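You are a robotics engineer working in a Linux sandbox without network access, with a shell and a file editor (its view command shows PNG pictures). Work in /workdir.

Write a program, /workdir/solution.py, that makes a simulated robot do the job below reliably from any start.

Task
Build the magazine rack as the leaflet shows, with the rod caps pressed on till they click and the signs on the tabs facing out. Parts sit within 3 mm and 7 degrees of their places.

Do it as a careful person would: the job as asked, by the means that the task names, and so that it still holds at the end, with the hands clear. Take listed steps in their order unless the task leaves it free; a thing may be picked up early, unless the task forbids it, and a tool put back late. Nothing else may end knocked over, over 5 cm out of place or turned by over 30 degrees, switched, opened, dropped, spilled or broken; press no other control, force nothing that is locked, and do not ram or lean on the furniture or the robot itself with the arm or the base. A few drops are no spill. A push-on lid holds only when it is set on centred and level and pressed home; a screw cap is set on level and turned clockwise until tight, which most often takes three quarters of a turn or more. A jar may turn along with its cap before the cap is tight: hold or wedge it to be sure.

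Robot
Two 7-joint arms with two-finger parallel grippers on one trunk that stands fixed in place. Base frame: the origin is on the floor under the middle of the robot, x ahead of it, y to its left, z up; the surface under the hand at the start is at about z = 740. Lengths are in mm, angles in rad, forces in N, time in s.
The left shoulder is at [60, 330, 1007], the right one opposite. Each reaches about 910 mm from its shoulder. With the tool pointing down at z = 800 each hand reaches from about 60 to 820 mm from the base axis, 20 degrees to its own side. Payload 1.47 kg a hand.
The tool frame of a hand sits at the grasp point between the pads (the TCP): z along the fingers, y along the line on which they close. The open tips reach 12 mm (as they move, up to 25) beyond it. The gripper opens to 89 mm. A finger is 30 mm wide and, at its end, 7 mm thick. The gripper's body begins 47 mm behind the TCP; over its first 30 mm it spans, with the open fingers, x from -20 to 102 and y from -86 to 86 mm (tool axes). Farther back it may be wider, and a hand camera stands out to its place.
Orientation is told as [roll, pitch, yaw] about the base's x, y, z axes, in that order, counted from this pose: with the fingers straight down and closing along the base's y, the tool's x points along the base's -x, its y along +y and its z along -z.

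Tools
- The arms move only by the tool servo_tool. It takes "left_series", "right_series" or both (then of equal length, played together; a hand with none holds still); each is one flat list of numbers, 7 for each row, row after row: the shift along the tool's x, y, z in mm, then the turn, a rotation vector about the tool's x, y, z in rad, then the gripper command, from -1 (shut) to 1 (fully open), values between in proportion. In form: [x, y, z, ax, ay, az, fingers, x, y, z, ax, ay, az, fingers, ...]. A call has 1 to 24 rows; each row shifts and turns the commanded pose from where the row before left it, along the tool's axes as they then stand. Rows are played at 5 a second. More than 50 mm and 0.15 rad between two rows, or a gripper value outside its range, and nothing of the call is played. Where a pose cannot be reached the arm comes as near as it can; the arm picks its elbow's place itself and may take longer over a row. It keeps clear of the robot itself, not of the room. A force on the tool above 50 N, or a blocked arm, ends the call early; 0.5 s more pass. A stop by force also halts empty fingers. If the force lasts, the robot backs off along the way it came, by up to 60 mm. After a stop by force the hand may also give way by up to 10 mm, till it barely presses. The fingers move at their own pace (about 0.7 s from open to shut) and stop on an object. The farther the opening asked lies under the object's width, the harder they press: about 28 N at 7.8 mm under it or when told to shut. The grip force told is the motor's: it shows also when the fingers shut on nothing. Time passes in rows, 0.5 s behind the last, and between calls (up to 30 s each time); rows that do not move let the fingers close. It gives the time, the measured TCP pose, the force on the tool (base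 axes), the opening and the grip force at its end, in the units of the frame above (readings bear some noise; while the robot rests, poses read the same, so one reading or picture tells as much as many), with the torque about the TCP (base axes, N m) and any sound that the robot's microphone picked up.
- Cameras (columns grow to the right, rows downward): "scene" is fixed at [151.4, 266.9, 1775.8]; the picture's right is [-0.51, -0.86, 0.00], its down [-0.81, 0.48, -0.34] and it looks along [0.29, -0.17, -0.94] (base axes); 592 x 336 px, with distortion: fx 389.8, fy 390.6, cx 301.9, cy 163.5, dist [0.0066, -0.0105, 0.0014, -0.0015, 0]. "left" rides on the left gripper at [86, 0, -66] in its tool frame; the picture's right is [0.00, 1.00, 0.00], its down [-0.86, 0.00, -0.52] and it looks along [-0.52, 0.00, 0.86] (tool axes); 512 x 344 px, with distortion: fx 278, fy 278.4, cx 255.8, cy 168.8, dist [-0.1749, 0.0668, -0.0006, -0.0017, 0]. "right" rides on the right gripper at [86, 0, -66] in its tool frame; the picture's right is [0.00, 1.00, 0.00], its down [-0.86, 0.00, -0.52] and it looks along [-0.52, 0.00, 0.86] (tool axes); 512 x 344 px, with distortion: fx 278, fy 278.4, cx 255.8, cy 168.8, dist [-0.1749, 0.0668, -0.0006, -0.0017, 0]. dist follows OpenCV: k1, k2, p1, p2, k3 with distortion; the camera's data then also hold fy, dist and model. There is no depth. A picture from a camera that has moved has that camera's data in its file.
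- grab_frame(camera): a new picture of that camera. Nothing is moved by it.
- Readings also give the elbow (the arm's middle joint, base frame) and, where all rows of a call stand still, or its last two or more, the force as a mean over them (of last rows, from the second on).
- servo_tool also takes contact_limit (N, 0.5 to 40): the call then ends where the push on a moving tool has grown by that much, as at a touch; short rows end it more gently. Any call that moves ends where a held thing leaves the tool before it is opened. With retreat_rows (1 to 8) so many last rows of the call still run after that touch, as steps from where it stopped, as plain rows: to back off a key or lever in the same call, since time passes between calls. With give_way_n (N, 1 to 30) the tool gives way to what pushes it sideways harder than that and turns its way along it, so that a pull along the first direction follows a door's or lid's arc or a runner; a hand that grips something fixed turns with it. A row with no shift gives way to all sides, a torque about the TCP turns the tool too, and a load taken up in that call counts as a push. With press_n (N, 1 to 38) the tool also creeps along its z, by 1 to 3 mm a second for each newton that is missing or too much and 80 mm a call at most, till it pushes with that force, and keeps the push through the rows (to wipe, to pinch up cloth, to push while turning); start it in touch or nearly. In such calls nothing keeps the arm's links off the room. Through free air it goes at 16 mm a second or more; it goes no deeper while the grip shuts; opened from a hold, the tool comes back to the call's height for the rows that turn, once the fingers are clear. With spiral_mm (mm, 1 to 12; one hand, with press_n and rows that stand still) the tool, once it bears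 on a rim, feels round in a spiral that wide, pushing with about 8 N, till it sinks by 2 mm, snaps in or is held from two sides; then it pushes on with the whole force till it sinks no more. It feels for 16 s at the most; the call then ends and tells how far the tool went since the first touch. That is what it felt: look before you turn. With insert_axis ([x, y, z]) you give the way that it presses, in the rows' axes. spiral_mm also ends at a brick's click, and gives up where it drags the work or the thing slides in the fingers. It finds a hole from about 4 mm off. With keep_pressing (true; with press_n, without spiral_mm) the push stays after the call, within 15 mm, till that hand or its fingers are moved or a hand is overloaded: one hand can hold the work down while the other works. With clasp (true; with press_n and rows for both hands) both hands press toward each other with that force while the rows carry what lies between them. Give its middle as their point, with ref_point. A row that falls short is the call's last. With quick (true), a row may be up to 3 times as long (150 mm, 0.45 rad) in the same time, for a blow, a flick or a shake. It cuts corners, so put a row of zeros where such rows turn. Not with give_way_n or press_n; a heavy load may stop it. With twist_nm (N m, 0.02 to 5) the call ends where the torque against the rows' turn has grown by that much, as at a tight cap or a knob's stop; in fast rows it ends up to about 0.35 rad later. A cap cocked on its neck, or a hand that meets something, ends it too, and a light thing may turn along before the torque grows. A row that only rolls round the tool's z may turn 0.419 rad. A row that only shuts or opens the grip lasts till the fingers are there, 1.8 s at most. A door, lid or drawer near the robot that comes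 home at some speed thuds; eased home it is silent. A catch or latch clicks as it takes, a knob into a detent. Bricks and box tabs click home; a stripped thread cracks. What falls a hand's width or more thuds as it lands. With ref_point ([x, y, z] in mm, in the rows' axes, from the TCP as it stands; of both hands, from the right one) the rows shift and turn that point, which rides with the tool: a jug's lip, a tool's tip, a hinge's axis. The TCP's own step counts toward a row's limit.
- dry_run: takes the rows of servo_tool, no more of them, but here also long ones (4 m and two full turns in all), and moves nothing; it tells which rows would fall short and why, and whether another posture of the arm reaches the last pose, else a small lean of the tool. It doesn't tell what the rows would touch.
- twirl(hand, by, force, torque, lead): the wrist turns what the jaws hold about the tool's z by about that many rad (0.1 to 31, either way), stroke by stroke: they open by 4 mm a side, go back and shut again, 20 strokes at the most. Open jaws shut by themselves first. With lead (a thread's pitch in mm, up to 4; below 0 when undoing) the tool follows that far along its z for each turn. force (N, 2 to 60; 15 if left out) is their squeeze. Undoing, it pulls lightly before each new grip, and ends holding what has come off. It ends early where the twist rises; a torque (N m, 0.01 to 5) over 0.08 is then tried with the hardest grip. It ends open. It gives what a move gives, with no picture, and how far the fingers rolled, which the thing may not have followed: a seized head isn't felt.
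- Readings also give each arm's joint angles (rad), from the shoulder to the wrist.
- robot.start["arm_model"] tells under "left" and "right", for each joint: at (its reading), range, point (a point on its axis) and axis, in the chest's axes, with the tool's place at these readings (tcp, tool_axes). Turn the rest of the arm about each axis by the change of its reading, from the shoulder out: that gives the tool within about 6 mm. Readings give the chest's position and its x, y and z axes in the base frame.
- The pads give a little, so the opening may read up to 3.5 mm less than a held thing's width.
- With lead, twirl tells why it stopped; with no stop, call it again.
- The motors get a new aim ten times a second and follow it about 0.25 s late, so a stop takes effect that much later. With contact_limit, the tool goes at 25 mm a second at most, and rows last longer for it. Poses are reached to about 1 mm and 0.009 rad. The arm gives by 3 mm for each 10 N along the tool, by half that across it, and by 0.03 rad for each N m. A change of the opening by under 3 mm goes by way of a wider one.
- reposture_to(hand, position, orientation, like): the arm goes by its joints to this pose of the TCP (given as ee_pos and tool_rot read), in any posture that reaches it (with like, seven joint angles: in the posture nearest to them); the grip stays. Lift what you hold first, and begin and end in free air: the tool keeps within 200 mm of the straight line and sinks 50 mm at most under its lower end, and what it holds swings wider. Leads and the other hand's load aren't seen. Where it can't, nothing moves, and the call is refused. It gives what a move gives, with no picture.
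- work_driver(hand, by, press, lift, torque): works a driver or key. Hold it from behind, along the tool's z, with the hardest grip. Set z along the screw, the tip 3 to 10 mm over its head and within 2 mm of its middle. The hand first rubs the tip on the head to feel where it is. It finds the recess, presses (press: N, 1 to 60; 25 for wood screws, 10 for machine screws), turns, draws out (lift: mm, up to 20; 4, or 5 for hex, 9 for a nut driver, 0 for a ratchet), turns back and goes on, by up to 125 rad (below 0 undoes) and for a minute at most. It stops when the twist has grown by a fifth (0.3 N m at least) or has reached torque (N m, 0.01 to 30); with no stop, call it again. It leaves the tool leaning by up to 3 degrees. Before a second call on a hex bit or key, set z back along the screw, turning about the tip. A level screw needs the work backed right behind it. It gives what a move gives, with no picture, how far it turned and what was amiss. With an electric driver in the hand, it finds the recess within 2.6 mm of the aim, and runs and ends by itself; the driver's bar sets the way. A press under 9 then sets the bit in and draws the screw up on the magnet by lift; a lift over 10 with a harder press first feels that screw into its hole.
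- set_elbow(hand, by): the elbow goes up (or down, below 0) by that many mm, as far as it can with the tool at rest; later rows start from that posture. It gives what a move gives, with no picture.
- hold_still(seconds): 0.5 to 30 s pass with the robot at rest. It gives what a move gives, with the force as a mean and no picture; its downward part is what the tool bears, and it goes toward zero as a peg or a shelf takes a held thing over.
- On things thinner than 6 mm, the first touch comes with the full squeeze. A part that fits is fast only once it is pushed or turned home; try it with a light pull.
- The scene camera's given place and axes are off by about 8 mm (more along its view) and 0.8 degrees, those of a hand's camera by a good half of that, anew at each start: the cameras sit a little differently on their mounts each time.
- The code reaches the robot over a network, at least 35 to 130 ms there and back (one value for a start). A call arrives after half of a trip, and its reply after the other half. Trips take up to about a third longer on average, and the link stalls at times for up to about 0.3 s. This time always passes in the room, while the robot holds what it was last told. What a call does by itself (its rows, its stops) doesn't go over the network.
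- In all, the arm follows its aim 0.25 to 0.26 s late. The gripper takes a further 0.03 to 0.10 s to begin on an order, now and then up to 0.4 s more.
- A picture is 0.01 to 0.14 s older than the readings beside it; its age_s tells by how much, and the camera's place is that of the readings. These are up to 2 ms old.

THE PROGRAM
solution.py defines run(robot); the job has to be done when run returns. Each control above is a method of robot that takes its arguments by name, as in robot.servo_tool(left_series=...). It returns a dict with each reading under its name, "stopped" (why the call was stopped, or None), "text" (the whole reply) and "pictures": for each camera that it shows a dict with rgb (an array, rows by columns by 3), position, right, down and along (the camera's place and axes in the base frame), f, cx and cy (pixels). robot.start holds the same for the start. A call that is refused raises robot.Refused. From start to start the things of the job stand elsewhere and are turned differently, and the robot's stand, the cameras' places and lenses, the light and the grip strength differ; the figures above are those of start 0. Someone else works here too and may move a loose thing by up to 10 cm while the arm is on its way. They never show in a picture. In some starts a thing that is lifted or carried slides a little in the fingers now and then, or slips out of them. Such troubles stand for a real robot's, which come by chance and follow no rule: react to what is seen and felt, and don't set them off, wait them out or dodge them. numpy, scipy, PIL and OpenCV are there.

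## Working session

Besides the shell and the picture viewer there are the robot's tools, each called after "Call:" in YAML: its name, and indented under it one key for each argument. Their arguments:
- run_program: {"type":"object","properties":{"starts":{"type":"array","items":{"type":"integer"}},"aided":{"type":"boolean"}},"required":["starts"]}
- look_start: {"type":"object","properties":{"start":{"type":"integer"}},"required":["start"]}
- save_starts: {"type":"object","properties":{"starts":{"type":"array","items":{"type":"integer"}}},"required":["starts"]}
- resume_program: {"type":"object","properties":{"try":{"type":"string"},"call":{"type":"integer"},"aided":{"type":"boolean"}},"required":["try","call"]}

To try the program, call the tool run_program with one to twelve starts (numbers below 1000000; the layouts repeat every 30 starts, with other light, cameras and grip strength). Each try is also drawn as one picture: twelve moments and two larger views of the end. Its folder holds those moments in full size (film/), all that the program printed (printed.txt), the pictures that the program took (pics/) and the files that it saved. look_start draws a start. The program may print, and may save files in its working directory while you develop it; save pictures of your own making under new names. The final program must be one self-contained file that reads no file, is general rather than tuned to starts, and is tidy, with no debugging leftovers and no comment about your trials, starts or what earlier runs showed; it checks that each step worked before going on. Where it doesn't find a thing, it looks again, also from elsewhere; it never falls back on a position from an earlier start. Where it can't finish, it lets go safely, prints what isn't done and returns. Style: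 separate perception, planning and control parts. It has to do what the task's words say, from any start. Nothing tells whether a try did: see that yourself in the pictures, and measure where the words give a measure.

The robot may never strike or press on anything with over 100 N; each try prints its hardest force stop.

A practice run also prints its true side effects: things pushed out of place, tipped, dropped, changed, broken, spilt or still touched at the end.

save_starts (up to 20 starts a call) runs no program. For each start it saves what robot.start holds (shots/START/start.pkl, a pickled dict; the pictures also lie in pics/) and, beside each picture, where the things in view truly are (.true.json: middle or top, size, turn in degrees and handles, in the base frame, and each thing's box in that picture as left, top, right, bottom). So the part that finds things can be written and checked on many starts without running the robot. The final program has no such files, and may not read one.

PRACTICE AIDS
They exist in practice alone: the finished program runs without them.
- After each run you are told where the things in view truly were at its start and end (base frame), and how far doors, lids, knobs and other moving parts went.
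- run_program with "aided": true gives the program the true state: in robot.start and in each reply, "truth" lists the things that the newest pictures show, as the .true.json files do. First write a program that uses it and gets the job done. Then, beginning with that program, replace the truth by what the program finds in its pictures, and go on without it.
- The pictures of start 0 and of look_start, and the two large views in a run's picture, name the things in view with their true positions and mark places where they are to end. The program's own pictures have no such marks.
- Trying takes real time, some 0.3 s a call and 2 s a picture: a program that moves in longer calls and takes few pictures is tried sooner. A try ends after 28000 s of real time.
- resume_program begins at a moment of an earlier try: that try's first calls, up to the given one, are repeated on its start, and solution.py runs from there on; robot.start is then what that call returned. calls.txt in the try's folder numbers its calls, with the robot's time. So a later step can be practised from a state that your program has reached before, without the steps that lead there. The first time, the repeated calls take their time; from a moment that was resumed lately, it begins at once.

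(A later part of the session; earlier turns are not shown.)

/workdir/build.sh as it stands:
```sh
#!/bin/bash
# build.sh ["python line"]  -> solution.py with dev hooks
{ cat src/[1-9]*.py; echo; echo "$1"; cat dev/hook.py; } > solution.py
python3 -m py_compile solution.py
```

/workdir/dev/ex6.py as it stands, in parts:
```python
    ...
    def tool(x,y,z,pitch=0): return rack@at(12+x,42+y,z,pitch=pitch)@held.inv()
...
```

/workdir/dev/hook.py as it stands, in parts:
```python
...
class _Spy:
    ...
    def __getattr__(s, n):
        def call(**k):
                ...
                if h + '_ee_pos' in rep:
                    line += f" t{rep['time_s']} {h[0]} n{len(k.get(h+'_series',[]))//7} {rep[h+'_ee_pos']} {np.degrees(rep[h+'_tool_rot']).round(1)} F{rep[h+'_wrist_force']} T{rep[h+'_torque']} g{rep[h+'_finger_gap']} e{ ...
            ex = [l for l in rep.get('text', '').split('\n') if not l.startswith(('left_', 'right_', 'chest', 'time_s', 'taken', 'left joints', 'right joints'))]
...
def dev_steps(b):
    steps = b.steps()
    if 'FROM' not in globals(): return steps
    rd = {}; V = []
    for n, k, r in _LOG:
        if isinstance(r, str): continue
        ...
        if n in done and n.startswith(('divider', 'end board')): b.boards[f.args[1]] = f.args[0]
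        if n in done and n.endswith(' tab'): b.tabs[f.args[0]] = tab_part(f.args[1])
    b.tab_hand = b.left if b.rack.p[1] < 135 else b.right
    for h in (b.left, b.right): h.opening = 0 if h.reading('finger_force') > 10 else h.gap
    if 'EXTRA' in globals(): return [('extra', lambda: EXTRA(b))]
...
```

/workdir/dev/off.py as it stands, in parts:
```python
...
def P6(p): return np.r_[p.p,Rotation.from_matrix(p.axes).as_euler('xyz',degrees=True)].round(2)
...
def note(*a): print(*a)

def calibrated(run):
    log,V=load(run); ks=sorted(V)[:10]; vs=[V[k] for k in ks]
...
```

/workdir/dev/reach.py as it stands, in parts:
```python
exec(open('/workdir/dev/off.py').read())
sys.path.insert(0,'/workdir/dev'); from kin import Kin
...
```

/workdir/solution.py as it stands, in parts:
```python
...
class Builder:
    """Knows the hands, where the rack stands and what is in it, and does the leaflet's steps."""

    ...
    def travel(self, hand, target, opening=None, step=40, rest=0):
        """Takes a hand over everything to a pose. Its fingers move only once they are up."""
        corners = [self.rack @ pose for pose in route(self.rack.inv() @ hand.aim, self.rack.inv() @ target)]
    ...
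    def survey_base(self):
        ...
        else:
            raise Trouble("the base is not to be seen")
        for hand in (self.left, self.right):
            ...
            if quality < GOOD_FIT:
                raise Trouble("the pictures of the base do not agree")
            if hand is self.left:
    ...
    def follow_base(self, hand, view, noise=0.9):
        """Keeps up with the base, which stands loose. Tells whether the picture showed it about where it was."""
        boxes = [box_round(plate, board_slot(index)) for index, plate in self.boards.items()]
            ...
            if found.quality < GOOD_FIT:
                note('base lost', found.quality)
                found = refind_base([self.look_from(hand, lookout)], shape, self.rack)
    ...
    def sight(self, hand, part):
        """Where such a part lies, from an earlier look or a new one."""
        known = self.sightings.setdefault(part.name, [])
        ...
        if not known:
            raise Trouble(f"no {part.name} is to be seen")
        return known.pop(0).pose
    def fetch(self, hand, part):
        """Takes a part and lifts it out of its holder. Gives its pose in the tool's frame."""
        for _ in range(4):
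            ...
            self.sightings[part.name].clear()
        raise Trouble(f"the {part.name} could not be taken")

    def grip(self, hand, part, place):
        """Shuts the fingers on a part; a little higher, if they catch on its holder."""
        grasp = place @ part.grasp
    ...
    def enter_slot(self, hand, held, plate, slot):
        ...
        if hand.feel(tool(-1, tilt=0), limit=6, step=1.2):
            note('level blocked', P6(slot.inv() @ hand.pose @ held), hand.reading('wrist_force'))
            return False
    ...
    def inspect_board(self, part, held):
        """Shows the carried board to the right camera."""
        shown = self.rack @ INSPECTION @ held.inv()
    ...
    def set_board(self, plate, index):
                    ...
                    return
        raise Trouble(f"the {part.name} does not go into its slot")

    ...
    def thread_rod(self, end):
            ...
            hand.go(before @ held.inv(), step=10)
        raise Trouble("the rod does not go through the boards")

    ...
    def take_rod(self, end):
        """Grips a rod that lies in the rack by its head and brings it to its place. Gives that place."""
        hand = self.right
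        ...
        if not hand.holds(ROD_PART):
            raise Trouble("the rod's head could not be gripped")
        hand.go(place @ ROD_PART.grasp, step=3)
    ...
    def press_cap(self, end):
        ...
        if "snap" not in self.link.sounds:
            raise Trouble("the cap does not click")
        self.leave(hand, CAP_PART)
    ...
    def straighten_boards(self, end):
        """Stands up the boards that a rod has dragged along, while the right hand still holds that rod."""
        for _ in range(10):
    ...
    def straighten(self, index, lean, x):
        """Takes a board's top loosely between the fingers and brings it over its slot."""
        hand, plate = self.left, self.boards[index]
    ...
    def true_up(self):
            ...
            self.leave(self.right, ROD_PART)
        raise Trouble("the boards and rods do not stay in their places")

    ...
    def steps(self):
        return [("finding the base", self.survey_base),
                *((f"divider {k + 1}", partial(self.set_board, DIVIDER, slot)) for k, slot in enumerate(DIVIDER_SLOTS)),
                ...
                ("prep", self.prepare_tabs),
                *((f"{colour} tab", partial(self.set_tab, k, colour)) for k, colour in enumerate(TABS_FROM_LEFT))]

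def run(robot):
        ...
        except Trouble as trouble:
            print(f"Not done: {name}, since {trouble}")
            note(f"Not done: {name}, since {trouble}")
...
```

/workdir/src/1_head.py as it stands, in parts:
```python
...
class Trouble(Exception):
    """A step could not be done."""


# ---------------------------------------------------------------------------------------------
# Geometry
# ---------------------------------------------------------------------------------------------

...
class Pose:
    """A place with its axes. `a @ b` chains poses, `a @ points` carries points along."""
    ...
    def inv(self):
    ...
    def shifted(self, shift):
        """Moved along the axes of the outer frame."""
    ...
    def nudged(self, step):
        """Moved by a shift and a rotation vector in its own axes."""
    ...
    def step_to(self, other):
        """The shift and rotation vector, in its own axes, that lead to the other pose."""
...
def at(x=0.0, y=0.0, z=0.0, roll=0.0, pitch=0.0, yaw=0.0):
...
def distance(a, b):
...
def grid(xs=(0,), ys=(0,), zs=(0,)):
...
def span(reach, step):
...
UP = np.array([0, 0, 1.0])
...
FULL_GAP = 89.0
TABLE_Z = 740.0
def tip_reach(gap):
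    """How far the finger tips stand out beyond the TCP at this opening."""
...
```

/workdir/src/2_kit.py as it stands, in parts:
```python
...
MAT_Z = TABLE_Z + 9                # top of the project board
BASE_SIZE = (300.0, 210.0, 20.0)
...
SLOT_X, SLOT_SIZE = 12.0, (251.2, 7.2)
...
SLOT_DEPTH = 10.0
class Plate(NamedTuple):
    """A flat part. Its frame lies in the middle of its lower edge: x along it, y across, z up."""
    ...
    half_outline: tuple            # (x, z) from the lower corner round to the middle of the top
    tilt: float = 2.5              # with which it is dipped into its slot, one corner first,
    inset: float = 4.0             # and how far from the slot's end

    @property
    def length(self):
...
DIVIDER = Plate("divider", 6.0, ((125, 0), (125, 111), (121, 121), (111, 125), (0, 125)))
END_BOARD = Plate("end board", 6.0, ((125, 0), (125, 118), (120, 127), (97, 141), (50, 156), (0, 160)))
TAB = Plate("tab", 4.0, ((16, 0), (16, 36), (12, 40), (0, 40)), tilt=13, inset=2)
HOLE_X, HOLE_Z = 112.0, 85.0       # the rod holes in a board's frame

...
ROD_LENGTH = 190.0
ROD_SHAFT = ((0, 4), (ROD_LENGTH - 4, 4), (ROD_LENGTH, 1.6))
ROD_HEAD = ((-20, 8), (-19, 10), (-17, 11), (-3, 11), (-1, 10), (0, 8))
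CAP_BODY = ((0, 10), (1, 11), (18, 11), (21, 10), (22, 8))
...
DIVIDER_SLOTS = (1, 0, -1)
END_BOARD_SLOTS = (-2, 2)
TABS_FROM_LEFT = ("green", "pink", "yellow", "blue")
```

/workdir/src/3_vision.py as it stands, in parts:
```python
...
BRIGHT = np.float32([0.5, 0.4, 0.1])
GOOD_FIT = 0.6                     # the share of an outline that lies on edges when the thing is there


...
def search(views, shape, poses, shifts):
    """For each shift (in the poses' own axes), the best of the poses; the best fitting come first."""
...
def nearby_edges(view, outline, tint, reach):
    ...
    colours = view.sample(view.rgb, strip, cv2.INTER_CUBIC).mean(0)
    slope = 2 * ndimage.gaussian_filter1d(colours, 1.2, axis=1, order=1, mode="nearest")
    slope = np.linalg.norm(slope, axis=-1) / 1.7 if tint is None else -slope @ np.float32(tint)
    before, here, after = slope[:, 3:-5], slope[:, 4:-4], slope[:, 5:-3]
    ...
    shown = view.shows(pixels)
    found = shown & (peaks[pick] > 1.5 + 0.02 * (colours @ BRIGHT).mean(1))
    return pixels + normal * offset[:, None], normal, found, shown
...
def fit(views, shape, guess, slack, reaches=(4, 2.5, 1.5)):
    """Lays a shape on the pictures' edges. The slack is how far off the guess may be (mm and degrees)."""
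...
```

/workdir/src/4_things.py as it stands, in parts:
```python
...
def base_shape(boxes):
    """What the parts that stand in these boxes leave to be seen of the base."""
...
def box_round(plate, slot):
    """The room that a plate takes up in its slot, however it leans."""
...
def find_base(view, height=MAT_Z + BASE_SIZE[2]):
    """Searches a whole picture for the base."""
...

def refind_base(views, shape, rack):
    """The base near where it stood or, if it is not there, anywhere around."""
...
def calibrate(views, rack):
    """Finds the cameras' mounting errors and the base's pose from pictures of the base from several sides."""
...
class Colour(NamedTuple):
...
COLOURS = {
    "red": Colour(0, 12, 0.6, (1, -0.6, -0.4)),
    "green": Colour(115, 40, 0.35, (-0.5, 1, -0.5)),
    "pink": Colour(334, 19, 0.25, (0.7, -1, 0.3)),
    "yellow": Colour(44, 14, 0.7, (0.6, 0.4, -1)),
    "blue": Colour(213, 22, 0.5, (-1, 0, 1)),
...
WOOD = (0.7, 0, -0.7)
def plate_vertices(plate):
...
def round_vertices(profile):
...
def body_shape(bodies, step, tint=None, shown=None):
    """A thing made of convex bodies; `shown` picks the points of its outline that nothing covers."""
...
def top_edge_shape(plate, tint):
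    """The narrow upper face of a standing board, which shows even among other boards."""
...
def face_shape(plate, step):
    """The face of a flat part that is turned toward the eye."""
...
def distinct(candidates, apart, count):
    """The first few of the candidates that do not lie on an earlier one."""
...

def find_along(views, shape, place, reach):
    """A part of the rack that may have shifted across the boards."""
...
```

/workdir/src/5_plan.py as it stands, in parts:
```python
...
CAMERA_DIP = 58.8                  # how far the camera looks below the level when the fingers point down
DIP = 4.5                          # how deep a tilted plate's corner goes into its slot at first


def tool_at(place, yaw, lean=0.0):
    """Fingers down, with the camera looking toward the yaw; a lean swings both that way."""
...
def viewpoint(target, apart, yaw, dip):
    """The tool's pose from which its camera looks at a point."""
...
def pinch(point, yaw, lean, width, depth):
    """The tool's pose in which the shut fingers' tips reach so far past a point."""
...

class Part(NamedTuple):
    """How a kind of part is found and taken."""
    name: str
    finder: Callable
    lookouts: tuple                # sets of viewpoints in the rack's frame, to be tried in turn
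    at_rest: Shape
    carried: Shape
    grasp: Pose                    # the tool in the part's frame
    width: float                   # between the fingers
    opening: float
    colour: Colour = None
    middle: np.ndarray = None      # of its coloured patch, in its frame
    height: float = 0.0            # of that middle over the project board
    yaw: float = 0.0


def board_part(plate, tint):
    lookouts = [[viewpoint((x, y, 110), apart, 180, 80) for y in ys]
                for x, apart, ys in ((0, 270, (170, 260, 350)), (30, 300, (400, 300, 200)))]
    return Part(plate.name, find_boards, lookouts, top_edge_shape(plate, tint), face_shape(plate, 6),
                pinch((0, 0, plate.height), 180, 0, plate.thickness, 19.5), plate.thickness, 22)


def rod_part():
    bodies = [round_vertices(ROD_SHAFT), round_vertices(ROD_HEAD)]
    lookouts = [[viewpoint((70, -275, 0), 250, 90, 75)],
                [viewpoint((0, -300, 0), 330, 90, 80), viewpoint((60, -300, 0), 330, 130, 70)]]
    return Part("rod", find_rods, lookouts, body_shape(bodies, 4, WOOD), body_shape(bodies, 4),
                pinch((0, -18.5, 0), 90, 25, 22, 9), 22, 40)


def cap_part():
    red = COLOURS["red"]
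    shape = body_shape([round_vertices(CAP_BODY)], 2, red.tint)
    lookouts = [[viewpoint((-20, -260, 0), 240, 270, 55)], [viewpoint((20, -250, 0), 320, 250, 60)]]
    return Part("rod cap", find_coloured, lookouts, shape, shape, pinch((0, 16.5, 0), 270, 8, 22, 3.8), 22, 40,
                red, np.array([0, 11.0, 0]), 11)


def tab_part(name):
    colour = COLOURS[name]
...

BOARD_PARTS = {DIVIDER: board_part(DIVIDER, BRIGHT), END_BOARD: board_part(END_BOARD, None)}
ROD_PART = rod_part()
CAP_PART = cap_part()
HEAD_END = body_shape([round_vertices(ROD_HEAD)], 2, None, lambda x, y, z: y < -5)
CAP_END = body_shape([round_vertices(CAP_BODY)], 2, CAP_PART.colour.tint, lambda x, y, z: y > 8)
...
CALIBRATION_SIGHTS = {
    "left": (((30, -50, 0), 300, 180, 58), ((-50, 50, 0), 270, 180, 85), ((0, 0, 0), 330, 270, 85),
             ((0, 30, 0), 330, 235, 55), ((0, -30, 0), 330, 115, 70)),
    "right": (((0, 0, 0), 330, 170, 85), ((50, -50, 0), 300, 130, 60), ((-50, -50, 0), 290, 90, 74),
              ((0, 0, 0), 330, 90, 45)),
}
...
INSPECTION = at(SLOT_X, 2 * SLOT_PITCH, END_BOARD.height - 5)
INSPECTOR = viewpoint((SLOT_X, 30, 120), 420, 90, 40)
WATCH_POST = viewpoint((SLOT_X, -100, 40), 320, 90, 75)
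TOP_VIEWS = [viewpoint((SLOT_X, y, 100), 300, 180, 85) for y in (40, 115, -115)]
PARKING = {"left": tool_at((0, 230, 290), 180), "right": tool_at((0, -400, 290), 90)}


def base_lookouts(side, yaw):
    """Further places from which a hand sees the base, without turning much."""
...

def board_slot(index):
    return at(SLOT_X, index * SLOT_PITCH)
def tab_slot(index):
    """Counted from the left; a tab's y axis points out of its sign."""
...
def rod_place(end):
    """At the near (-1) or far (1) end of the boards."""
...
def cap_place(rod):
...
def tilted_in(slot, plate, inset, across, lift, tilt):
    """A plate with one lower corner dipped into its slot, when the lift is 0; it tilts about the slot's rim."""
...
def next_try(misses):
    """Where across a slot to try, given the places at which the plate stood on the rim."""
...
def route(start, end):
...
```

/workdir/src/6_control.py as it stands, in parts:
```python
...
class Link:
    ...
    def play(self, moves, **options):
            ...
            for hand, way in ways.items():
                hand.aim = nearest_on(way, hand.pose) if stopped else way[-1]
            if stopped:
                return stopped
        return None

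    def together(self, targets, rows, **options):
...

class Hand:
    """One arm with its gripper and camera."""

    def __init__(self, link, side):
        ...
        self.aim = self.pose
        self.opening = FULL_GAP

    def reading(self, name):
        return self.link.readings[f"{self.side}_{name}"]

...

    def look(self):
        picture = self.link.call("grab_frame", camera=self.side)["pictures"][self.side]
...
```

```bash
cd /workdir && cp -r src dev/src_v2 && python3 - <<'E'
import re
def sub(f,a,b,n=1):
    s=open(f).read(); assert s.count(a)>=1,(f,a); open(f,'w').write(s.replace(a,b) if n==0 else s.replace(a,b,n))
# head
sub('src/1_head.py','''    """A step could not be done."""
''','''    """A step could not be done."""


class Lost(Trouble):
    """A part has left the fingers."""
''')
# kit
sub('src/2_kit.py','''    tilt: float = 2.5              # with which it is dipped into its slot, one corner first,
    inset: float = 4.0             # and how far from the slot's end
''','''    tilt: float = 2.5              # with which it is dipped into its slot, one corner first,
    inset: float = 4.0             # how far from the slot's end,
    last_tilt: float = 0.0         # and the tilt that it keeps until it is let go
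''')
sub('src/2_kit.py','''TAB = Plate("tab", 4.0, ((16, 0), (16, 36), (12, 40), (0, 40)), tilt=13, inset=2)
''','''# A tab stays tilted away from its left neighbour, which leaves room for the finger between them.
TAB = Plate("tab", 4.0, ((16, 0), (16, 36), (12, 40), (0, 40)), tilt=13, inset=2, last_tilt=7)
''')
# vision
sub('src/3_vision.py','''    slope = 2 * ndimage.gaussian_filter1d(colours, 1.2, axis=1, order=1, mode="nearest")
''','''    level = (colours @ BRIGHT).mean(1)
    if reach < 3:                  # a lens blurs linear light, so an edge's exact place is found in that
        scale = level[:, None, None] + 5
        colours = scale / GAMMA * (np.maximum(colours, 0) / scale) ** GAMMA
    slope = 2 * ndimage.gaussian_filter1d(colours, 1.2, axis=1, order=1, mode="nearest")
''')
sub('src/3_vision.py','''0.02 * (colours @ BRIGHT).mean(1))''','''0.02 * level)''')
sub('src/3_vision.py','''GOOD_FIT = 0.6                     # the share of an outline that lies on edges when the thing is there
''','''GAMMA = 2.2
GOOD_FIT = 0.6                     # the share of an outline that lies on edges when the thing is found,
FAIR_FIT = 0.4                     # and the share that will do where it is known to be
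''')
# things
s=open('src/4_things.py').read()
a=s.index('def refind_base'); b=s.index('def calibrate')
s=s[:a]+'''def refit_base(views, shape, rack):
    """The base near where it stood."""
    return fit(views, shape, rack, (3, 3, 0, 0, 0, 1), reaches=(8, 4, 2.5, 1.5))


def refind_base(views, shape, rack):
    """The base where it stood or, if it fits clearly better there, anywhere around."""
    near = refit_base(views, shape, rack)
    poses = [rack @ at(yaw=yaw) for yaw in span(15, 1.5)]
    candidates = distinct(search(views, shape, poses, grid(span(110, 2.5), span(110, 2.5))), (10, 10, 9), 8)
    far = max((refit_base(views, shape, rough.pose) for rough in candidates), key=lambda found: found.quality)
    return far if far.quality > near.quality + 0.1 else near


'''+s[b:]
s=s.replace('"pink": Colour(334, 19, 0.25,','"pink": Colour(345, 25, 0.27,')
s=s.replace('''def find_along(views''','''def find_carried(view, part, guess):
    """A part between the fingers, where it may have slid and turned."""
    pads = part.grasp @ at(z=tip_reach(part.width) - 8)
    poses = [guess @ pads @ at(pitch=turn) @ pads.inv() for turn in span(12, 0.75)]
    rough = next(search([view], part.carried, poses, part.slides))
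    fits = (fit([view], part.carried, pose, part.play, reaches=(6, 4, 2.5, 1.5)) for pose in (guess, rough.pose))
    unmoved, moved = fits
    note('   carried', P6(guess.inv() @ unmoved.pose), round(unmoved.quality, 2), P6(guess.inv() @ moved.pose), round(moved.quality, 2))
    return moved if moved.quality > unmoved.quality + 0.05 else unmoved


def find_along(views''')
open('src/4_things.py','w').write(s)
# plan
s=open('src/5_plan.py').read()
a=s.index('class Part(NamedTuple)'); b=s.index('BOARD_PARTS =')
s=s[:a]+'''class Part(NamedTuple):
    """How a kind of part is found and taken."""
    name: str
    finder: Callable
    lookouts: list                 # sets of viewpoints in the rack's frame, to be tried in turn
    at_rest: Shape
    carried: Shape
    grasp: Pose                    # the tool in the part's frame
    width: float                   # between the fingers
    opening: float
    slides: np.ndarray             # the shifts that it may make between the pads
    play: tuple                    # the slack for fitting it there
    colour: Colour = None
    middle: np.ndarray = None      # of its coloured patch, in its frame
    height: float = 0.0            # of that middle over the project board
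    yaw: float = 0.0


DOWNWARD = grid(zs=np.arange(-14, 3.1, 0.5))


def board_part(plate, tint):
    lookouts = [[viewpoint((x, y, 110), apart, 180, 80) for y in ys]
                for x, apart, ys in ((0, 270, (170, 260, 350)), (30, 300, (400, 300, 200)))]
    return Part(plate.name, find_boards, lookouts, top_edge_shape(plate, tint), face_shape(plate, 6),
                grasp=pinch((0, 0, plate.height), 180, 0, plate.thickness, 19.5), width=plate.thickness, opening=22,
                slides=grid(span(15, 1.5), [0], span(15, 1.5)), play=(2, 0.3, 2, 0.2, 1, 0.1))


def rod_part():
    bodies = [round_vertices(ROD_SHAFT), round_vertices(ROD_HEAD)]
    lookouts = [[viewpoint((70, -275, 0), 250, 90, 75)],
                [viewpoint((0, -300, 0), 330, 90, 80), viewpoint((60, -300, 0), 330, 130, 70)]]
    return Part("rod", find_rods, lookouts, body_shape(bodies, 4, WOOD), body_shape(bodies, 4),
                grasp=pinch((0, -18.5, 0), 90, 25, 22, 9), width=22, opening=40,
                slides=DOWNWARD, play=(0.5, 0.5, 1.5, 2, 0, 1))


def cap_part():
    red = COLOURS["red"]
    shape = body_shape([round_vertices(CAP_BODY)], 2, red.tint)
    lookouts = [[viewpoint((-20, -260, 0), 240, 270, 55)], [viewpoint((20, -250, 0), 320, 250, 60)]]
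    return Part("rod cap", find_coloured, lookouts, shape, shape,
                grasp=pinch((0, 16.5, 0), 270, 8, 22, 3.8), width=22, opening=40,
                slides=DOWNWARD, play=(0.5, 1.5, 1.5, 4, 0, 1), colour=red, middle=np.array([0, 11.0, 0]), height=11)


def tab_part(name):
    colour = COLOURS[name]
    body = [plate_vertices(TAB)]
    lookouts = [[viewpoint((-105, -250, 0), 270, 0, 66)], [viewpoint((-90, -240, 0), 340, -25, 68)]]
    return Part(f"{name} tab", find_coloured, lookouts,
                body_shape(body, 2, colour.tint, lambda x, y, z: z > 12), body_shape(body, 2),
                grasp=pinch((0, 6, TAB.height), -90, 13, TAB.length, 22), width=TAB.length, opening=48,
                slides=DOWNWARD, play=(0.7, 1.5, 2, 2.5, 0.7, 0.7),
                colour=colour, middle=np.array([0, 0, 24.0]), height=24, yaw=90)


'''+s[b:]
a=s.index('def base_lookouts'); b=s.index('def board_slot')
s=s[:a]+'''# The boards hide most of the base from above; these places show its rim.
BASE_FROM_RIGHT = [INSPECTOR, viewpoint((-30, -100, 0), 420, 90, 62)]
BASE_FROM_FRONT = [viewpoint((-130, -40, 0), 330, 0, 66), viewpoint((-130, 30, 0), 380, 0, 72)]


'''+s[b:]
s=s.replace('''PARKING = {"left": tool_at((0, 230, 290), 180), "right": tool_at((0, -400, 290), 90)}


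# The boards''','''PARKING = {"left": tool_at((0, 230, 290), 180), "right": tool_at((0, -400, 290), 90)}
# The boards''')
s=s.replace('''TOP_VIEWS = [viewpoint((SLOT_X, y, 100), 300, 180, 85) for y in (40, 115, -115)]''','''TOP_VIEW, LEFT_VIEW, RIGHT_VIEW = (viewpoint((SLOT_X, y, 100), 300, 180, 85) for y in (40, 115, -115))''')
s=s.replace('''DIP = 4.5                          # how deep a tilted plate's corner goes into its slot at first
''','''DIP = 4.5                          # how deep a tilted plate's corner goes into its slot at first
PRESSED_IN = 0.6                   # how much lower a corner reads than the face on which it has stopped
''')
open('src/5_plan.py','w').write(s)
# control
sub('src/6_control.py','''                hand.aim = nearest_on(way, hand.pose) if stopped else way[-1]
''','''                hand.aim = nearest_on(way, hand.pose) if stopped else way[-1]
            for hand in ways:
                hand.check_load()
''')
sub('src/6_control.py','''class Hand:
''','''class Load:
    """A part between the fingers."""

    def __init__(self, part, held, home):
        self.part = part
        self.held = held           # its pose in the tool's frame
        self.home = home           # where it was taken


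class Hand:
''')
sub('src/6_control.py','''        self.opening = FULL_GAP

    def reading''','''        self.opening = FULL_GAP
        self.load = None

    def reading''')
sub('src/6_control.py','''    def look(self):''','''    def check_load(self):
        if self.load and not self.opening and not self.holds(self.load.part):
            part, self.load = self.load.part, None
            raise Lost(f"the {part.name} has left the fingers")

    @property
    def load_pose(self):
        return self.pose @ self.load.held

    def bringing(self, place):
        """The tool's pose that brings the load to a place."""
        return place @ self.load.held.inv()

    def look(self):''')
E
cat > src/7_steps.py <<'E'
# ---------------------------------------------------------------------------------------------
# The job, step by step
# ---------------------------------------------------------------------------------------------

class Builder:
    """Knows the hands, where the rack stands and what is in it, and does the leaflet's steps."""

    def __init__(self, robot):
        self.link = Link(robot)
        self.left, self.right = Hand(self.link, "left"), Hand(self.link, "right")
        self.tab_hand = None
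        self.rack = self.mat = None
        self.sightings = {}
        self.boards = {}
        self.tabs = []

    def travel(self, hand, target, opening=None, step=40, rest=0):
        """Takes a hand over everything to a pose. Its fingers move only once they are up."""
        corners = [self.rack @ pose for pose in route(self.rack.inv() @ hand.aim, self.rack.inv() @ target)]
        if opening not in (None, hand.opening):
            if distance(hand.aim, corners[0]) > 5:
                hand.go(corners.pop(0), step=step)
            hand.opening = opening
        hand.go(*corners, step=step, rest=rest)

    def look_from(self, hand, viewpoint_on_rack):
        self.travel(hand, self.rack @ viewpoint_on_rack, opening=None if hand.load else FULL_GAP, rest=2)
        return hand.look()

    def park(self, hand):
        self.travel(hand, self.mat @ at(z=BASE_SIZE[2]) @ PARKING[hand.side])

    # Step 1: the base -------------------------------------------------------------------------

    def survey_base(self):
        for hand in (self.left, self.right):
            hand.go(hand.aim.shifted((0, 0, max(0.0, TABLE_Z + 340 - hand.aim.p[2]))))
        self.right.swing_to(tool_at((400, -400, TABLE_Z + 340), 120))
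        overviews = [viewpoint((x, y, MAT_Z), 450, 180, 80) for x, y in ((450, 130), (450, 330), (400, -70))]
        self.left.swing_to(overviews[0])
        for overview in overviews:
            self.left.go(overview)
            views = [self.left.look()]
            self.rack, quality = find_base(views[0])
            if quality > GOOD_FIT:
                break
        else:
            raise Trouble("the base is not to be seen")
        for hand in (self.left, self.right):
            views += [self.look_from(hand, viewpoint(*sight)) for sight in CALIBRATION_SIGHTS[hand.side]]
            self.rack, quality = calibrate(views, self.rack)
            self.mat = self.rack @ at(z=-BASE_SIZE[2])
            note('cal', P6(self.rack), quality, hand.camera.mount_error * [1, 1, 1, 1e3, 1e3, 1e3])
            if quality < GOOD_FIT:
                raise Trouble("the pictures of the base do not agree")
            if hand is self.left:
                self.park(hand)

    def follow_base(self, hand, view, noise=0.9):
        """Keeps up with the base, which stands loose. Tells whether the picture showed it about where it was."""
        boxes = [box_round(plate, board_slot(index)) for index, plate in self.boards.items()]
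        shape = base_shape(boxes + [box_round(TAB, tab_slot(index)) for index in self.tabs])
        found = first = refit_base([view], shape, self.rack)
        if found.quality < GOOD_FIT:
            note('base lost', found.quality)
            lookouts = BASE_FROM_FRONT if hand is self.tab_hand else BASE_FROM_RIGHT
            found = refind_base([self.look_from(hand, lookout) for lookout in lookouts], shape, self.rack)
        note('base', P6(self.rack.inv() @ found.pose)[[0, 1, 5]], round(found.quality, 2))
        if found.quality < GOOD_FIT:
            raise Trouble("the base is not to be seen")
        corners = grid((-130, 130), (-80, 80))
        shift = np.linalg.norm(found.pose @ corners - self.rack @ corners, axis=1).max()
        if shift > noise:
            self.rack = found.pose
        return found is first and shift < 5

    # Taking and leaving parts -----------------------------------------------------------------

    def sight(self, hand, part):
        """Where such a part lies, from an earlier look or a new one."""
        known = self.sightings.setdefault(part.name, [])
        for lookout in part.lookouts:
            if not known:
                known += part.finder([self.look_from(hand, place) for place in lookout], self.mat, part)
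        if not known:
            raise Trouble(f"no {part.name} is to be seen")
        return known.pop(0).pose

    def fetch(self, hand, part):
        """Takes a part and lifts it out of its holder."""
        for _ in range(4):
            place = self.sight(hand, part)
            above = (place @ part.grasp).shifted(55 * UP)
            self.travel(hand, above, opening=part.opening, rest=2)
            place, quality = fit([hand.look()], part.at_rest, place, (1.5, 1.5, 0.3, 0, 0, 1))
            note('close', part.name, P6(self.rack.inv() @ place), round(quality, 2))
            if quality > FAIR_FIT and self.grip(hand, part, place):
                hand.load = Load(part, squared_by_pads(part, hand.pose.inv() @ place), place)
                hand.go(hand.aim.shifted(25 * UP), step=10)
                return
            hand.go(above)
            self.sightings[part.name].clear()
        raise Trouble(f"the {part.name} could not be taken")

    def grip(self, hand, part, place):
        """Shuts the fingers on a part; a little higher, if they catch on its holder."""
        grasp = place @ part.grasp
        hand.close_in(grasp.shifted(28 * UP), UP, (12,))
        if hand.feel(grasp, limit=5, step=4):
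            note('grip blocked', P6(grasp.inv() @ hand.pose))
            return False
        for lift in (0, 1, 2):
            if lift:
                hand.go(grasp.shifted(lift * UP))
            hand.open_to(0)
            note('grip', lift, hand.gap, P6(grasp.inv() @ hand.pose))
            if hand.holds(part):
                return True
            hand.open_to(part.opening)
        return False

    def measure_load(self, hand, view):
        """Finds how the part lies between the fingers. Tells whether the picture showed it."""
        found = find_carried(view, hand.load.part, hand.load_pose)
        note('held', P6(hand.load_pose.inv() @ found.pose), round(found.quality, 2))
        if found.quality > FAIR_FIT:
            hand.load.held = hand.pose.inv() @ found.pose
        return found.quality > FAIR_FIT

    def release(self, hand, opening=None):
        """Lets a standing part settle between barely opened fingers before they leave it."""
        hand.open_to(hand.load.part.width + 3.5, rest=4)
        hand.load = None
        if opening:
            hand.open_to(opening)
        hand.go(hand.aim.shifted(35 * UP), step=10)

    def leave(self, hand):
        """Lets go of a rod's head or of a cap."""
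        hand.load = None
        hand.open_to(ROD_PART.opening)
        hand.go(hand.aim @ at(z=-50), step=15)

    # Steps 2, 3 and 6: flat parts into slots --------------------------------------------------

    def dip_corner(self, hand, plate, slot, unsure):
        """Feels for the slot with a lower corner of the tilted plate. Gives where across it went in, if it did.

        A stop on the rim tells the corner's true height, which corrects its place along the unsure direction.
        """
        def corner():
            return slot.inv() @ hand.load_pose @ (-plate.length / 2, 0, 0)

        misses = []
        for _ in range(8):
            across = next_try(misses)
            over, dipped = (hand.bringing(tilted_in(slot, plate, plate.inset, across, lift, plate.tilt))
                            for lift in (DIP + 2.5, 0))
            hand.close_in(over, UP, () if misses else (8, 4))
            blocked = hand.feel(dipped, limit=3, step=0.7)
            note('peck', round(across, 2), blocked, corner().round(2), hand.reading('wrist_force'))
            if not blocked:
                return across
            error = corner()[2] + PRESSED_IN
            if abs(error) > 2.5:
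                break
            if not misses:
                hand.load.held = hand.pose.inv() @ hand.load_pose.shifted(-error * unsure / unsure[2])
            misses.append(corner()[1])
        return None

    def enter_slot(self, hand, plate, slot, unsure=UP):
        """Dips one corner into the slot, slides it to the slot's end and lowers the other. Tells whether it is in."""
        across = self.dip_corner(hand, plate, slot, unsure)
        if across is None:
            return False
        wall = hand.feel(hand.bringing(tilted_in(slot, plate, -2, across, 0, plate.tilt)), limit=3, step=0.7)
        inset = (slot.inv() @ hand.aim @ hand.load.held @ (0, 0, DIP) + (slot.inv() @ hand.aim @ hand.load.held).axes[:, 0] * -plate.length / 2)[0] + plate.length / 2
        note('wall', wall, round(inset, 2), hand.reading('wrist_force'))
        lift = -1 - plate.last_tilt / 7
        if hand.feel(hand.bringing(tilted_in(slot, plate, inset, across, lift, plate.last_tilt)), limit=6, step=1.2):
            note('level blocked', P6(slot.inv() @ hand.load_pose), hand.reading('wrist_force'))
            return False
        hand.feel(hand.bringing(tilted_in(slot, plate, inset + 0.6, across, lift, plate.last_tilt)), limit=6, step=1.2)
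        note('level', P6(slot.inv() @ hand.load_pose), hand.reading('wrist_force'), hand.reading('torque'))
        return (slot.inv() @ hand.load_pose).p[2] < -3

    def inspect_board(self):
        """Shows the carried board to the right camera."""
        hand = self.left
        shown = hand.bringing(self.rack @ INSPECTION)
        hand.go(hand.aim.shifted(UP * (shown.p[2] - hand.aim.p[2])), shown, step=30, rest=2)
        view = self.look_from(self.right, INSPECTOR)
        self.follow_base(self.right, view)
        seen = self.measure_load(hand, view)
        hand.load.held = squared_by_pads(hand.load.part, hand.load.held)
        return seen

    def set_board(self, plate, index):
        hand, part = self.left, BOARD_PARTS[plate]
        self.travel(self.right, self.rack @ INSPECTOR)
        self.fetch(hand, part)
        for _ in range(4):
            if not self.inspect_board():
                continue
            slot = self.rack @ board_slot(index)
            hand.go(*(hand.bringing(slot @ at(z=height)) for height in (DIVIDER.height + 5, 25)), step=30)
            if self.enter_slot(hand, plate, slot):
                hand.feel(hand.aim.shifted(-10 * UP), limit=10, step=1.2)
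                note('seated', P6(slot.inv() @ hand.load_pose), hand.reading('wrist_force'), hand.reading('torque'))
                if (slot.inv() @ hand.load_pose).p[2] < 2.7 - SLOT_DEPTH:
                    self.release(hand, part.opening)
                    self.boards[index] = plate
                    return
        raise Trouble(f"the {part.name} does not go into its slot")

    def choose_tab_hand(self):
        """The tabs are set from the robot's side, by the arm that has more room there."""
        self.park(self.left)
        self.park(self.right)
        self.tab_hand = self.left if self.rack.p[1] < 135 else self.right
        if self.tab_hand is self.left:
            self.right.go(tool_at((450, -600, TABLE_Z + 340), 90))
        self.tab_hand.swing_to(self.rack @ tool_at((-60, -150, 310), 0))

    def set_tab(self, index, colour):
        if not self.tab_hand:
            self.choose_tab_hand()
        hand, part = self.tab_hand, tab_part(colour)
        self.fetch(hand, part)
        for attempt in range(5):
            hover = hand.bringing(self.rack @ tab_slot(index) @ at(z=DIP + 10 + 3 * attempt))
            if distance(hand.aim, hover) > 40:
                self.travel(hand, hover, step=30, rest=2)
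            else:
                hand.go(hand.aim.shifted(12 * UP), hover, step=10, rest=2)
            view = hand.look()
            if self.measure_load(hand, view) and self.follow_base(hand, view, noise=0):
                if self.enter_slot(hand, TAB, self.rack @ tab_slot(index), unsure=hand.load_pose.p - view.pose.p):
                    self.release(hand)
                    self.press_tab(hand, part, self.rack @ tab_slot(index) @ at(z=-SLOT_DEPTH))
                    self.tabs.append(index)
                    return
        raise Trouble(f"the {part.name} does not go into its slot")

    def press_tab(self, hand, part, seated):
        """Pushes a tab home with the shut fingers; the height at which they stop tells that it is there."""
        note('tab', (lambda f: (P6(seated.inv() @ f.pose), round(f.quality, 2)))(fit([hand.look()], part.at_rest, seated, (1, 0.5, 3, 3, 3, 1), reaches=(8, 4, 2.5, 1.5))))
        on_top = seated @ pinch((0, 6, TAB.height), -90, 13, 0, 1.4)
        hand.opening = 0
        hand.go(on_top.shifted(14 * UP), rest=3)
        for limit in (5, 10, 15):
            met = hand.feel(on_top.shifted(-3 * UP - limit * 0.3 * UP), limit=limit, step=1.2)
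            too_high = hand.pose.p[2] - on_top.p[2]
            note('pressed', met, (hand.pose.p - on_top.p).round(2), hand.reading('wrist_force'))
            if too_high < 2:
                break
        hand.go(on_top.shifted(25 * UP), step=15)
        if not met or too_high < -2.5:
            raise Lost(f"the {part.name} has not stayed in its slot")
        if too_high > 2:
            raise Trouble(f"the {part.name} is jammed in its slot")

    # Step 4: the rods -------------------------------------------------------------------------

    def thread_rod(self, end):
        hand = self.right
        self.park(self.left)
        self.follow_base(hand, self.look_from(hand, WATCH_POST))
        self.fetch(hand, ROD_PART)
        place = self.rack @ rod_place(end)
        before = place @ at(y=-ROD_LENGTH - 15)
        hand.go(hand.bringing(before @ at(y=-30)), hand.bringing(before), step=30, rest=2)
        for _ in range(5):
            if self.measure_load(hand, hand.look()):
                hand.close_in(hand.bringing(before @ at(y=10)), -place.axes[:, 1], (10, 5))
                blocked = hand.feel(hand.bringing(place @ at(y=-1)), limit=6, step=5)
                note('rod', blocked, P6(place.inv() @ hand.load_pose), hand.reading('wrist_force'), hand.reading('torque'))
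                if (place.inv() @ hand.load_pose).p[1] > -3:
                    hand.load = None
                    self.straighten_boards(end)
                    self.leave(hand)
                    return
            hand.go(hand.bringing(before), step=10, rest=2)
        raise Trouble("the rod does not go through the boards")

    def take_rod(self, end):
        """Grips a rod that lies in the rack by its head and brings it to its place. Gives that place."""
        hand = self.right
        for lookout in (WATCH_POST, WATCH_POST.shifted((40 * end, -40, 0))):
            view = self.look_from(hand, lookout)
            self.follow_base(hand, view)
            head = find_along([view], HEAD_END, self.rack @ rod_place(end) @ at(z=-0.7), 16)
            note('head', P6((self.rack @ rod_place(end)).inv() @ head.pose), round(head.quality, 2))
            if head.quality > GOOD_FIT:
                break
        else:
            raise Trouble("the rod's head is not to be seen")
        place = self.rack @ rod_place(end) @ at(y=-1)
        grasp = place @ at(y=place.step_to(head.pose)[1]) @ ROD_PART.grasp
        self.travel(hand, grasp @ at(z=-60), opening=ROD_PART.opening)
        hand.go(grasp @ at(z=-30))
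        if not hand.feel(grasp, limit=5, step=5):
            hand.open_to(0)
        if not hand.holds(ROD_PART):
            raise Trouble("the rod's head could not be gripped")
        hand.go(place @ ROD_PART.grasp, step=3)
        return place

    # Step 5: the caps -------------------------------------------------------------------------

    def fit_cap(self, end):
        """The left hand presses a cap on while the right one backs the rod."""
        hand, backer = self.left, self.right
        self.park(backer)
        self.fetch(hand, CAP_PART)
        self.travel(hand, hand.bringing(cap_place(self.rack @ rod_place(end)) @ at(y=60)), step=35)
        rod = self.take_rod(end)
        for _ in range(4):
            hand.go(hand.bringing(cap_place(rod) @ at(y=45)), step=10, rest=2)
            clicked = self.measure_load(hand, hand.look()) and self.press_cap(rod)
            if clicked:
                self.leave(hand)
            backer.go(rod @ ROD_PART.grasp, step=3)
            if clicked:
                self.straighten_boards(end)
                self.leave(backer)
                return
        raise Trouble("the cap does not click")

    def press_cap(self, rod):
        """Tells whether the cap clicked."""
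        hand, backer = self.left, self.right
        place, outward = cap_place(rod), rod.axes[:, 1]
        hand.close_in(hand.bringing(place @ at(y=20)), outward, (12, 6))
        self.link.sounds = ""
        met = hand.feel(hand.bringing(place @ at(y=2)), limit=8, step=1.5)
        for _ in range(10):
            note(met, P6(place.inv() @ hand.load_pose), hand.reading('wrist_force'), backer.reading('wrist_force'), (rod.inv() @ backer.pose @ ROD_PART.grasp.inv()).p, self.link.sounds)
            if "snap" in self.link.sounds or outward @ hand.reading("wrist_force") > 15:
                break
            self.link.together({hand: hand.aim.shifted(-1.5 * outward), backer: backer.aim.shifted(1.5 * outward)}, 2)
        return "snap" in self.link.sounds

    # Setting the rack straight ----------------------------------------------------------------

    def leans(self, views):
        """How far the top of each board that is to be seen lies to the left of its slot."""
        leans = {}
        for index, plate in self.boards.items():
            seated = self.rack @ board_slot(index) @ at(z=-SLOT_DEPTH)
            found = find_along(views, BOARD_PARTS[plate].at_rest, seated, 19)
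            note('     lean', index, round(seated.step_to(found.pose)[1], 1), round(found.quality, 2)) if found.quality < 0.7 else 0
            if found.quality > FAIR_FIT:
                leans[index] = seated.step_to(found.pose)[1]
        note('  leans', [(k, round(float(a), 1)) for k, a in sorted(leans.items())])
        return leans

    def straighten_boards(self, end):
        """Stands up the boards that a rod has dragged along, while the right hand still holds that rod."""
        for _ in range(10):
            leans = self.leans([self.look_from(self.left, TOP_VIEW)])
            index = max(leans, key=lambda index: abs(leans[index]), default=None)
            if index is None or abs(leans[index]) < 2.8:
                break
            self.straighten(index, leans[index], -45 * end)
        self.park(self.left)

    def straighten(self, index, lean, x):
        """Takes a board's top loosely between the fingers and brings it over its slot."""
        hand, plate = self.left, self.boards[index]
        top = self.rack @ board_slot(index) @ at(x, z=plate.height - SLOT_DEPTH)
        grasp = pinch((0, 0, 0), 180, 0, plate.thickness, 10)
        self.travel(hand, top @ at(y=lean, z=25) @ grasp, opening=20)
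        if not hand.feel(top @ at(y=lean) @ grasp, limit=4, step=4):
            hand.open_to(plate.thickness + 3.5)
            hand.go(top @ at(y=-1.5 * np.sign(lean)) @ grasp, step=2, rest=2)
            hand.open_to(18)
        hand.go(hand.aim.shifted(25 * UP), step=10)

    def true_up(self):
        """Checks the boards, rods and caps, and sets them straight if they are not."""
        for _ in range(5):
            self.follow_base(self.right, self.look_from(self.right, WATCH_POST))
            self.park(self.right)
            from_left, from_right = (self.look_from(self.left, place) for place in (LEFT_VIEW, RIGHT_VIEW))
            self.park(self.left)
            leans = self.leans([from_left, from_right])
            offsets = {}
            for end in (-1, 1):
                rod = self.rack @ rod_place(end) @ at(z=-0.7)
                head = find_along([from_right], HEAD_END, rod, 16)
                cap = find_along([from_left], CAP_END, cap_place(rod), 16)
                note('  rod', end, P6(rod.inv() @ head.pose)[:3], round(head.quality, 2), P6(cap_place(rod).inv() @ cap.pose)[:3], round(cap.quality, 2))
                if min(head.quality, cap.quality) < FAIR_FIT or abs(cap_place(head.pose).step_to(cap.pose)[1]) > 3:
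                    raise Trouble("a cap does not sit on its rod")
                offsets[end] = abs(rod.step_to(head.pose)[1] + 0.6)
            end = max(offsets, key=offsets.get)
            if offsets[end] < 1.6 and len(leans) == len(self.boards) and max(map(abs, leans.values())) < 3.5:
                return
            self.take_rod(end)
            self.straighten_boards(end)
            self.leave(self.right)
        raise Trouble("the boards and rods do not stay in their places")

    # The whole job ----------------------------------------------------------------------------

    def steps(self):
        def numbered(plate, slots):
            return [(f"{plate.name} {k + 1}", partial(self.set_board, plate, slot)) for k, slot in enumerate(slots)]

        ends = {"near": -1, "far": 1}
        return [("finding the base", self.survey_base),
                *numbered(DIVIDER, DIVIDER_SLOTS),
                *numbered(END_BOARD, END_BOARD_SLOTS),
                *((f"{name} rod", partial(self.thread_rod, end)) for name, end in ends.items()),
                *((f"{name} cap", partial(self.fit_cap, end)) for name, end in ends.items()),
                ("setting the boards straight", self.true_up),
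                *((f"{colour} tab", partial(self.set_tab, k, colour)) for k, colour in enumerate(TABS_FROM_LEFT))]

    def carry_out(self, step):
        """Does a step, and begins it anew if its part has left the fingers."""
        for _ in range(2):
            try:
                return step()
            except Lost as loss:
                print(f"Looking again, since {loss}")
                note(f"Looking again, since {loss}")
                self.sightings.clear()
                if self.right.holds(ROD_PART):
                    self.leave(self.right)
        return step()

    def put_back(self, hand):
        """Returns a load to where it was taken. One that is caught in the rack is left there."""
        load = hand.load
        if not hand.feel(hand.aim.shifted(20 * UP), limit=8, step=4):
            home = hand.bringing(load.home)
            high = max(hand.aim.p[2], home.p[2] + END_BOARD.height + 25 if load.part.finder is find_boards else 0)
            hand.go(hand.aim.shifted((high - hand.aim.p[2]) * UP))
            self.travel(hand, home.shifted((high - home.p[2]) * UP))
            for across in (0, 1.5, -1.5):
                hand.go((home @ at(y=across)).shifted(35 * UP))
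                hand.feel((home @ at(y=across)).shifted(-2 * UP), limit=5, step=2)
                if hand.pose.p[2] - home.p[2] < 5:
                    break
        self.release(hand, load.part.opening)

    def stand_clear(self):
        """Lets go of everything safely and lifts both hands."""
        for hand in (self.left, self.right):
            try:
                if hand.load:
                    self.put_back(hand)
                elif hand.holds(ROD_PART):
                    self.leave(hand)
                hand.go(hand.aim.shifted(max(0.0, TABLE_Z + 300 - hand.aim.p[2]) * UP))
            except Trouble as trouble:
                print(f"The {hand.side} hand is not clear, since {trouble}")


def run(robot):
    builder = Builder(robot)
    steps = builder.steps()
    steps = dev_steps(builder)
    for count, (name, step) in enumerate(steps):
        note('=====', name)
        try:
            builder.carry_out(step)
        except Trouble as trouble:
            print(f"Stopped at: {name}, since {trouble}.")
            note(f"Stopped at: {name}, since {trouble}.")
            print("Not done:", ", ".join(name for name, _ in steps[count:]))
            break
    else:
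        print("The rack is built.")
    builder.stand_clear()
E
python3 - <<'E'
def sub(f,a,b):
    s=open(f).read(); assert s.count(a)==1,(f,a); open(f,'w').write(s.replace(a,b))
sub('/workdir/src/7_steps.py','''        inset = (slot.inv() @ hand.aim @ hand.load.held @ (0, 0, DIP) + (slot.inv() @ hand.aim @ hand.load.held).axes[:, 0] * -plate.length / 2)[0] + plate.length / 2
''','''        inset = (slot.inv() @ hand.aim @ hand.load.held @ (-plate.length / 2, 0, DIP))[0] + plate.length / 2
''')
sub('/workdir/src/5_plan.py','''BOARD_PARTS =''','''def squared_by_pads(part, held):
    """The pads centre a part and set it square; it keeps only its shift and its turn in their plane."""
    return Pose().nudged(Pose().step_to(held @ part.grasp) * (1, 0, 1, 0, 1, 0)) @ part.grasp.inv()


BOARD_PARTS =''')
s=open('/workdir/dev/hook.py').read()
s=s.replace("b.tabs[f.args[0]] = tab_part(f.args[1])","b.tabs.append(f.args[0])")
s=s.replace("    b.tab_hand = b.left if b.rack.p[1] < 135 else b.right\n","    if b.tabs: b.tab_hand = b.left if b.rack.p[1] < 135 else b.right\n")
s=s.replace("""    steps = b.steps()
    if 'FROM' not in globals(): return steps
""","""    steps = b.steps()
    if 'ONLY' in globals(): steps = [s for s in steps if any(k in s[0] for k in ONLY)]
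    if 'FROM' not in globals(): return steps
""")
open('/workdir/dev/hook.py','w').write(s)
E
cat > /tmp/t1.py <<'E'
exec(open('dev/off.py').read())
import re
# replay the in-hand measure on old pictures: guess = nominal grasp of that time
for run in ('018_start20','018_start4','017_start3','018_start10'):
    log,V,rack=calibrated(run); step=''
    for l in open(f'runs/{run}/notes.txt'):
        if '=====' in l: step=l.split('=====')[1].strip()
        if '] held' in l:
            k=int(l[1:l.index(']')]); k=max(j for j in V if j<=k); v=V[k]
            if 'tab' in step:
                part=tab_part(step.split()[0])._replace(grasp=pinch((0,6,40),-90,13,32,12.5))
            elif 'rod' in step: part=ROD_PART
            elif 'cap' in step: part=CAP_PART
            else: continue
            print(run,step,k,end=' '); t=time.time(); find_carried(v,part,v.tool@part.grasp.inv())
E
python3 /tmp/t1.py
```

```text
018_start20 near rod 201    carried [ 0.02 -0.65  0.5   0.1  -0.    0.32] 0.7 [-0.   -0.79  0.59  0.07 -0.    0.32] 0.7
018_start20 far rod 307    carried [-0.03 -0.25  0.69  0.17 -0.    0.65] 0.69 [-0.03 -0.32  0.72  0.17 -0.    0.65] 0.69
018_start20 near cap 363    carried [-0.21  1.43  0.4  -0.07 -0.   -1.07] 0.6 [-0.22  0.88  0.42 -2.79 -0.08 -0.98] 0.58
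018_start20 far cap 396    carried [ 0.3   1.24  0.63 -2.65  0.03  1.15] 0.61 [ 0.32  0.86  0.61 -4.34  0.09  1.19] 0.61
018_start20 green tab 430    carried [-0.06 -0.07 -0.53  1.08  0.19 -0.24] 0.9 [-0.08 -0.57 -0.86  1.08  0.19 -0.24] 0.89
018_start4 near rod 171    carried [-0.31 -0.41  1.02  0.06 -0.    0.09] 0.7 [-0.31 -0.45  1.03  0.06 -0.    0.09] 0.7
018_start4 far rod 202    carried [-0.36 -0.82  0.33 -0.29  0.    0.29] 0.7 [-0.36 -0.86  0.35 -0.29  0.    0.29] 0.7
018_start4 near cap 252    carried [-0.11  0.43  0.74 -1.72 -0.02 -1.26] 0.55 [-0.18 -0.27  1.07 -7.07 -0.19 -1.1 ] 0.55
018_start4 far cap 287    carried [ 0.41  1.63  1.08 -0.55  0.01  1.37] 0.71 [ 0.5   1.2   1.12 -2.79  0.17  1.93] 0.71
018_start4 green tab 321    carried [ 0.08 -0.06 -2.4  -0.7  -0.02  0.12] 1.0 [ 0.04 -0.55 -2.8  -0.57  0.06 -0.  ] 1.0
017_start3 near rod 186    carried [ 0.03 -0.76  0.14  0.05 -0.    0.13] 0.67 [ 0.03 -0.97  0.29  0.02 -0.    0.13] 0.67
017_start3 far rod 217    carried [-0.03 -0.4   0.33 -0.33  0.    0.37] 0.7 [-0.03 -0.4   0.33 -0.33 -0.    0.37] 0.7
017_start3 near cap 274    carried [-0.44  1.02  0.82  0.39  0.   -0.87] 0.88 [-0.44  0.97  0.84 -0.   -0.01 -0.86] 0.88
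017_start3 far cap 306    carried [-0.    0.72  0.41 -2.78  0.03  1.22] 0.75 [ 0.    0.26  0.47 -5.44  0.1   0.92] 0.75
017_start3 green tab 341    carried [ 0.68  2.96  3.63 -4.85 -0.18  0.26] 0.94 [ 0.68  2.83  3.53 -4.83 -0.18  0.25] 0.92
017_start3 pink tab 373    carried [-0.25 -0.79 -0.03 -1.52  0.    0.01] 0.9 [-0.29 -1.86 -0.71 -6.41  0.42 -0.44] 0.91
017_start3 yellow tab 399    carried [-0.07 -0.3  -0.27 -0.59  0.08 -0.35] 0.92 [-0.07 -1.11 -0.85 -0.52  0.22 -0.45] 0.92
017_start3 yellow tab 419    carried [-0.22  0.89  0.94 -2.25  0.27 -0.47] 0.84 [-0.06  0.5   0.59 -1.97 -0.17 -0.08] 0.88
017_start3 blue tab 447    carried [-0.72 -0.27  0.32 -0.25  0.59  0.11] 1.0 [-0.72 -0.36  0.27 -0.27  0.59  0.11] 1.0
018_start10 near rod 212    carried [-0.52 -0.41  1.1  -0.12  0.    0.5 ] 0.67 [-0.52 -0.45  1.11 -0.12 -0.    0.5 ] 0.67
018_start10 far rod 261    carried [-0.51 -1.06  0.99  0.21 -0.    0.26] 0.74 [-0.5  -1.14  1.04  0.2  -0.    0.26] 0.74
018_start10 far rod 267    carried [-0.57 -0.9   1.15  0.54 -0.    0.57] 0.72 [-0.56 -0.94  1.18  0.54 -0.01  0.57] 0.72
018_start10 near cap 317    carried [-0.05  0.51  1.37 -0.57 -0.   -0.38] 0.84 [-0.08 -0.06  1.57 -4.37 -0.05 -0.35] 0.84
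```

```bash
cd /workdir && ./build.sh ""
```

```text
(no output)
```

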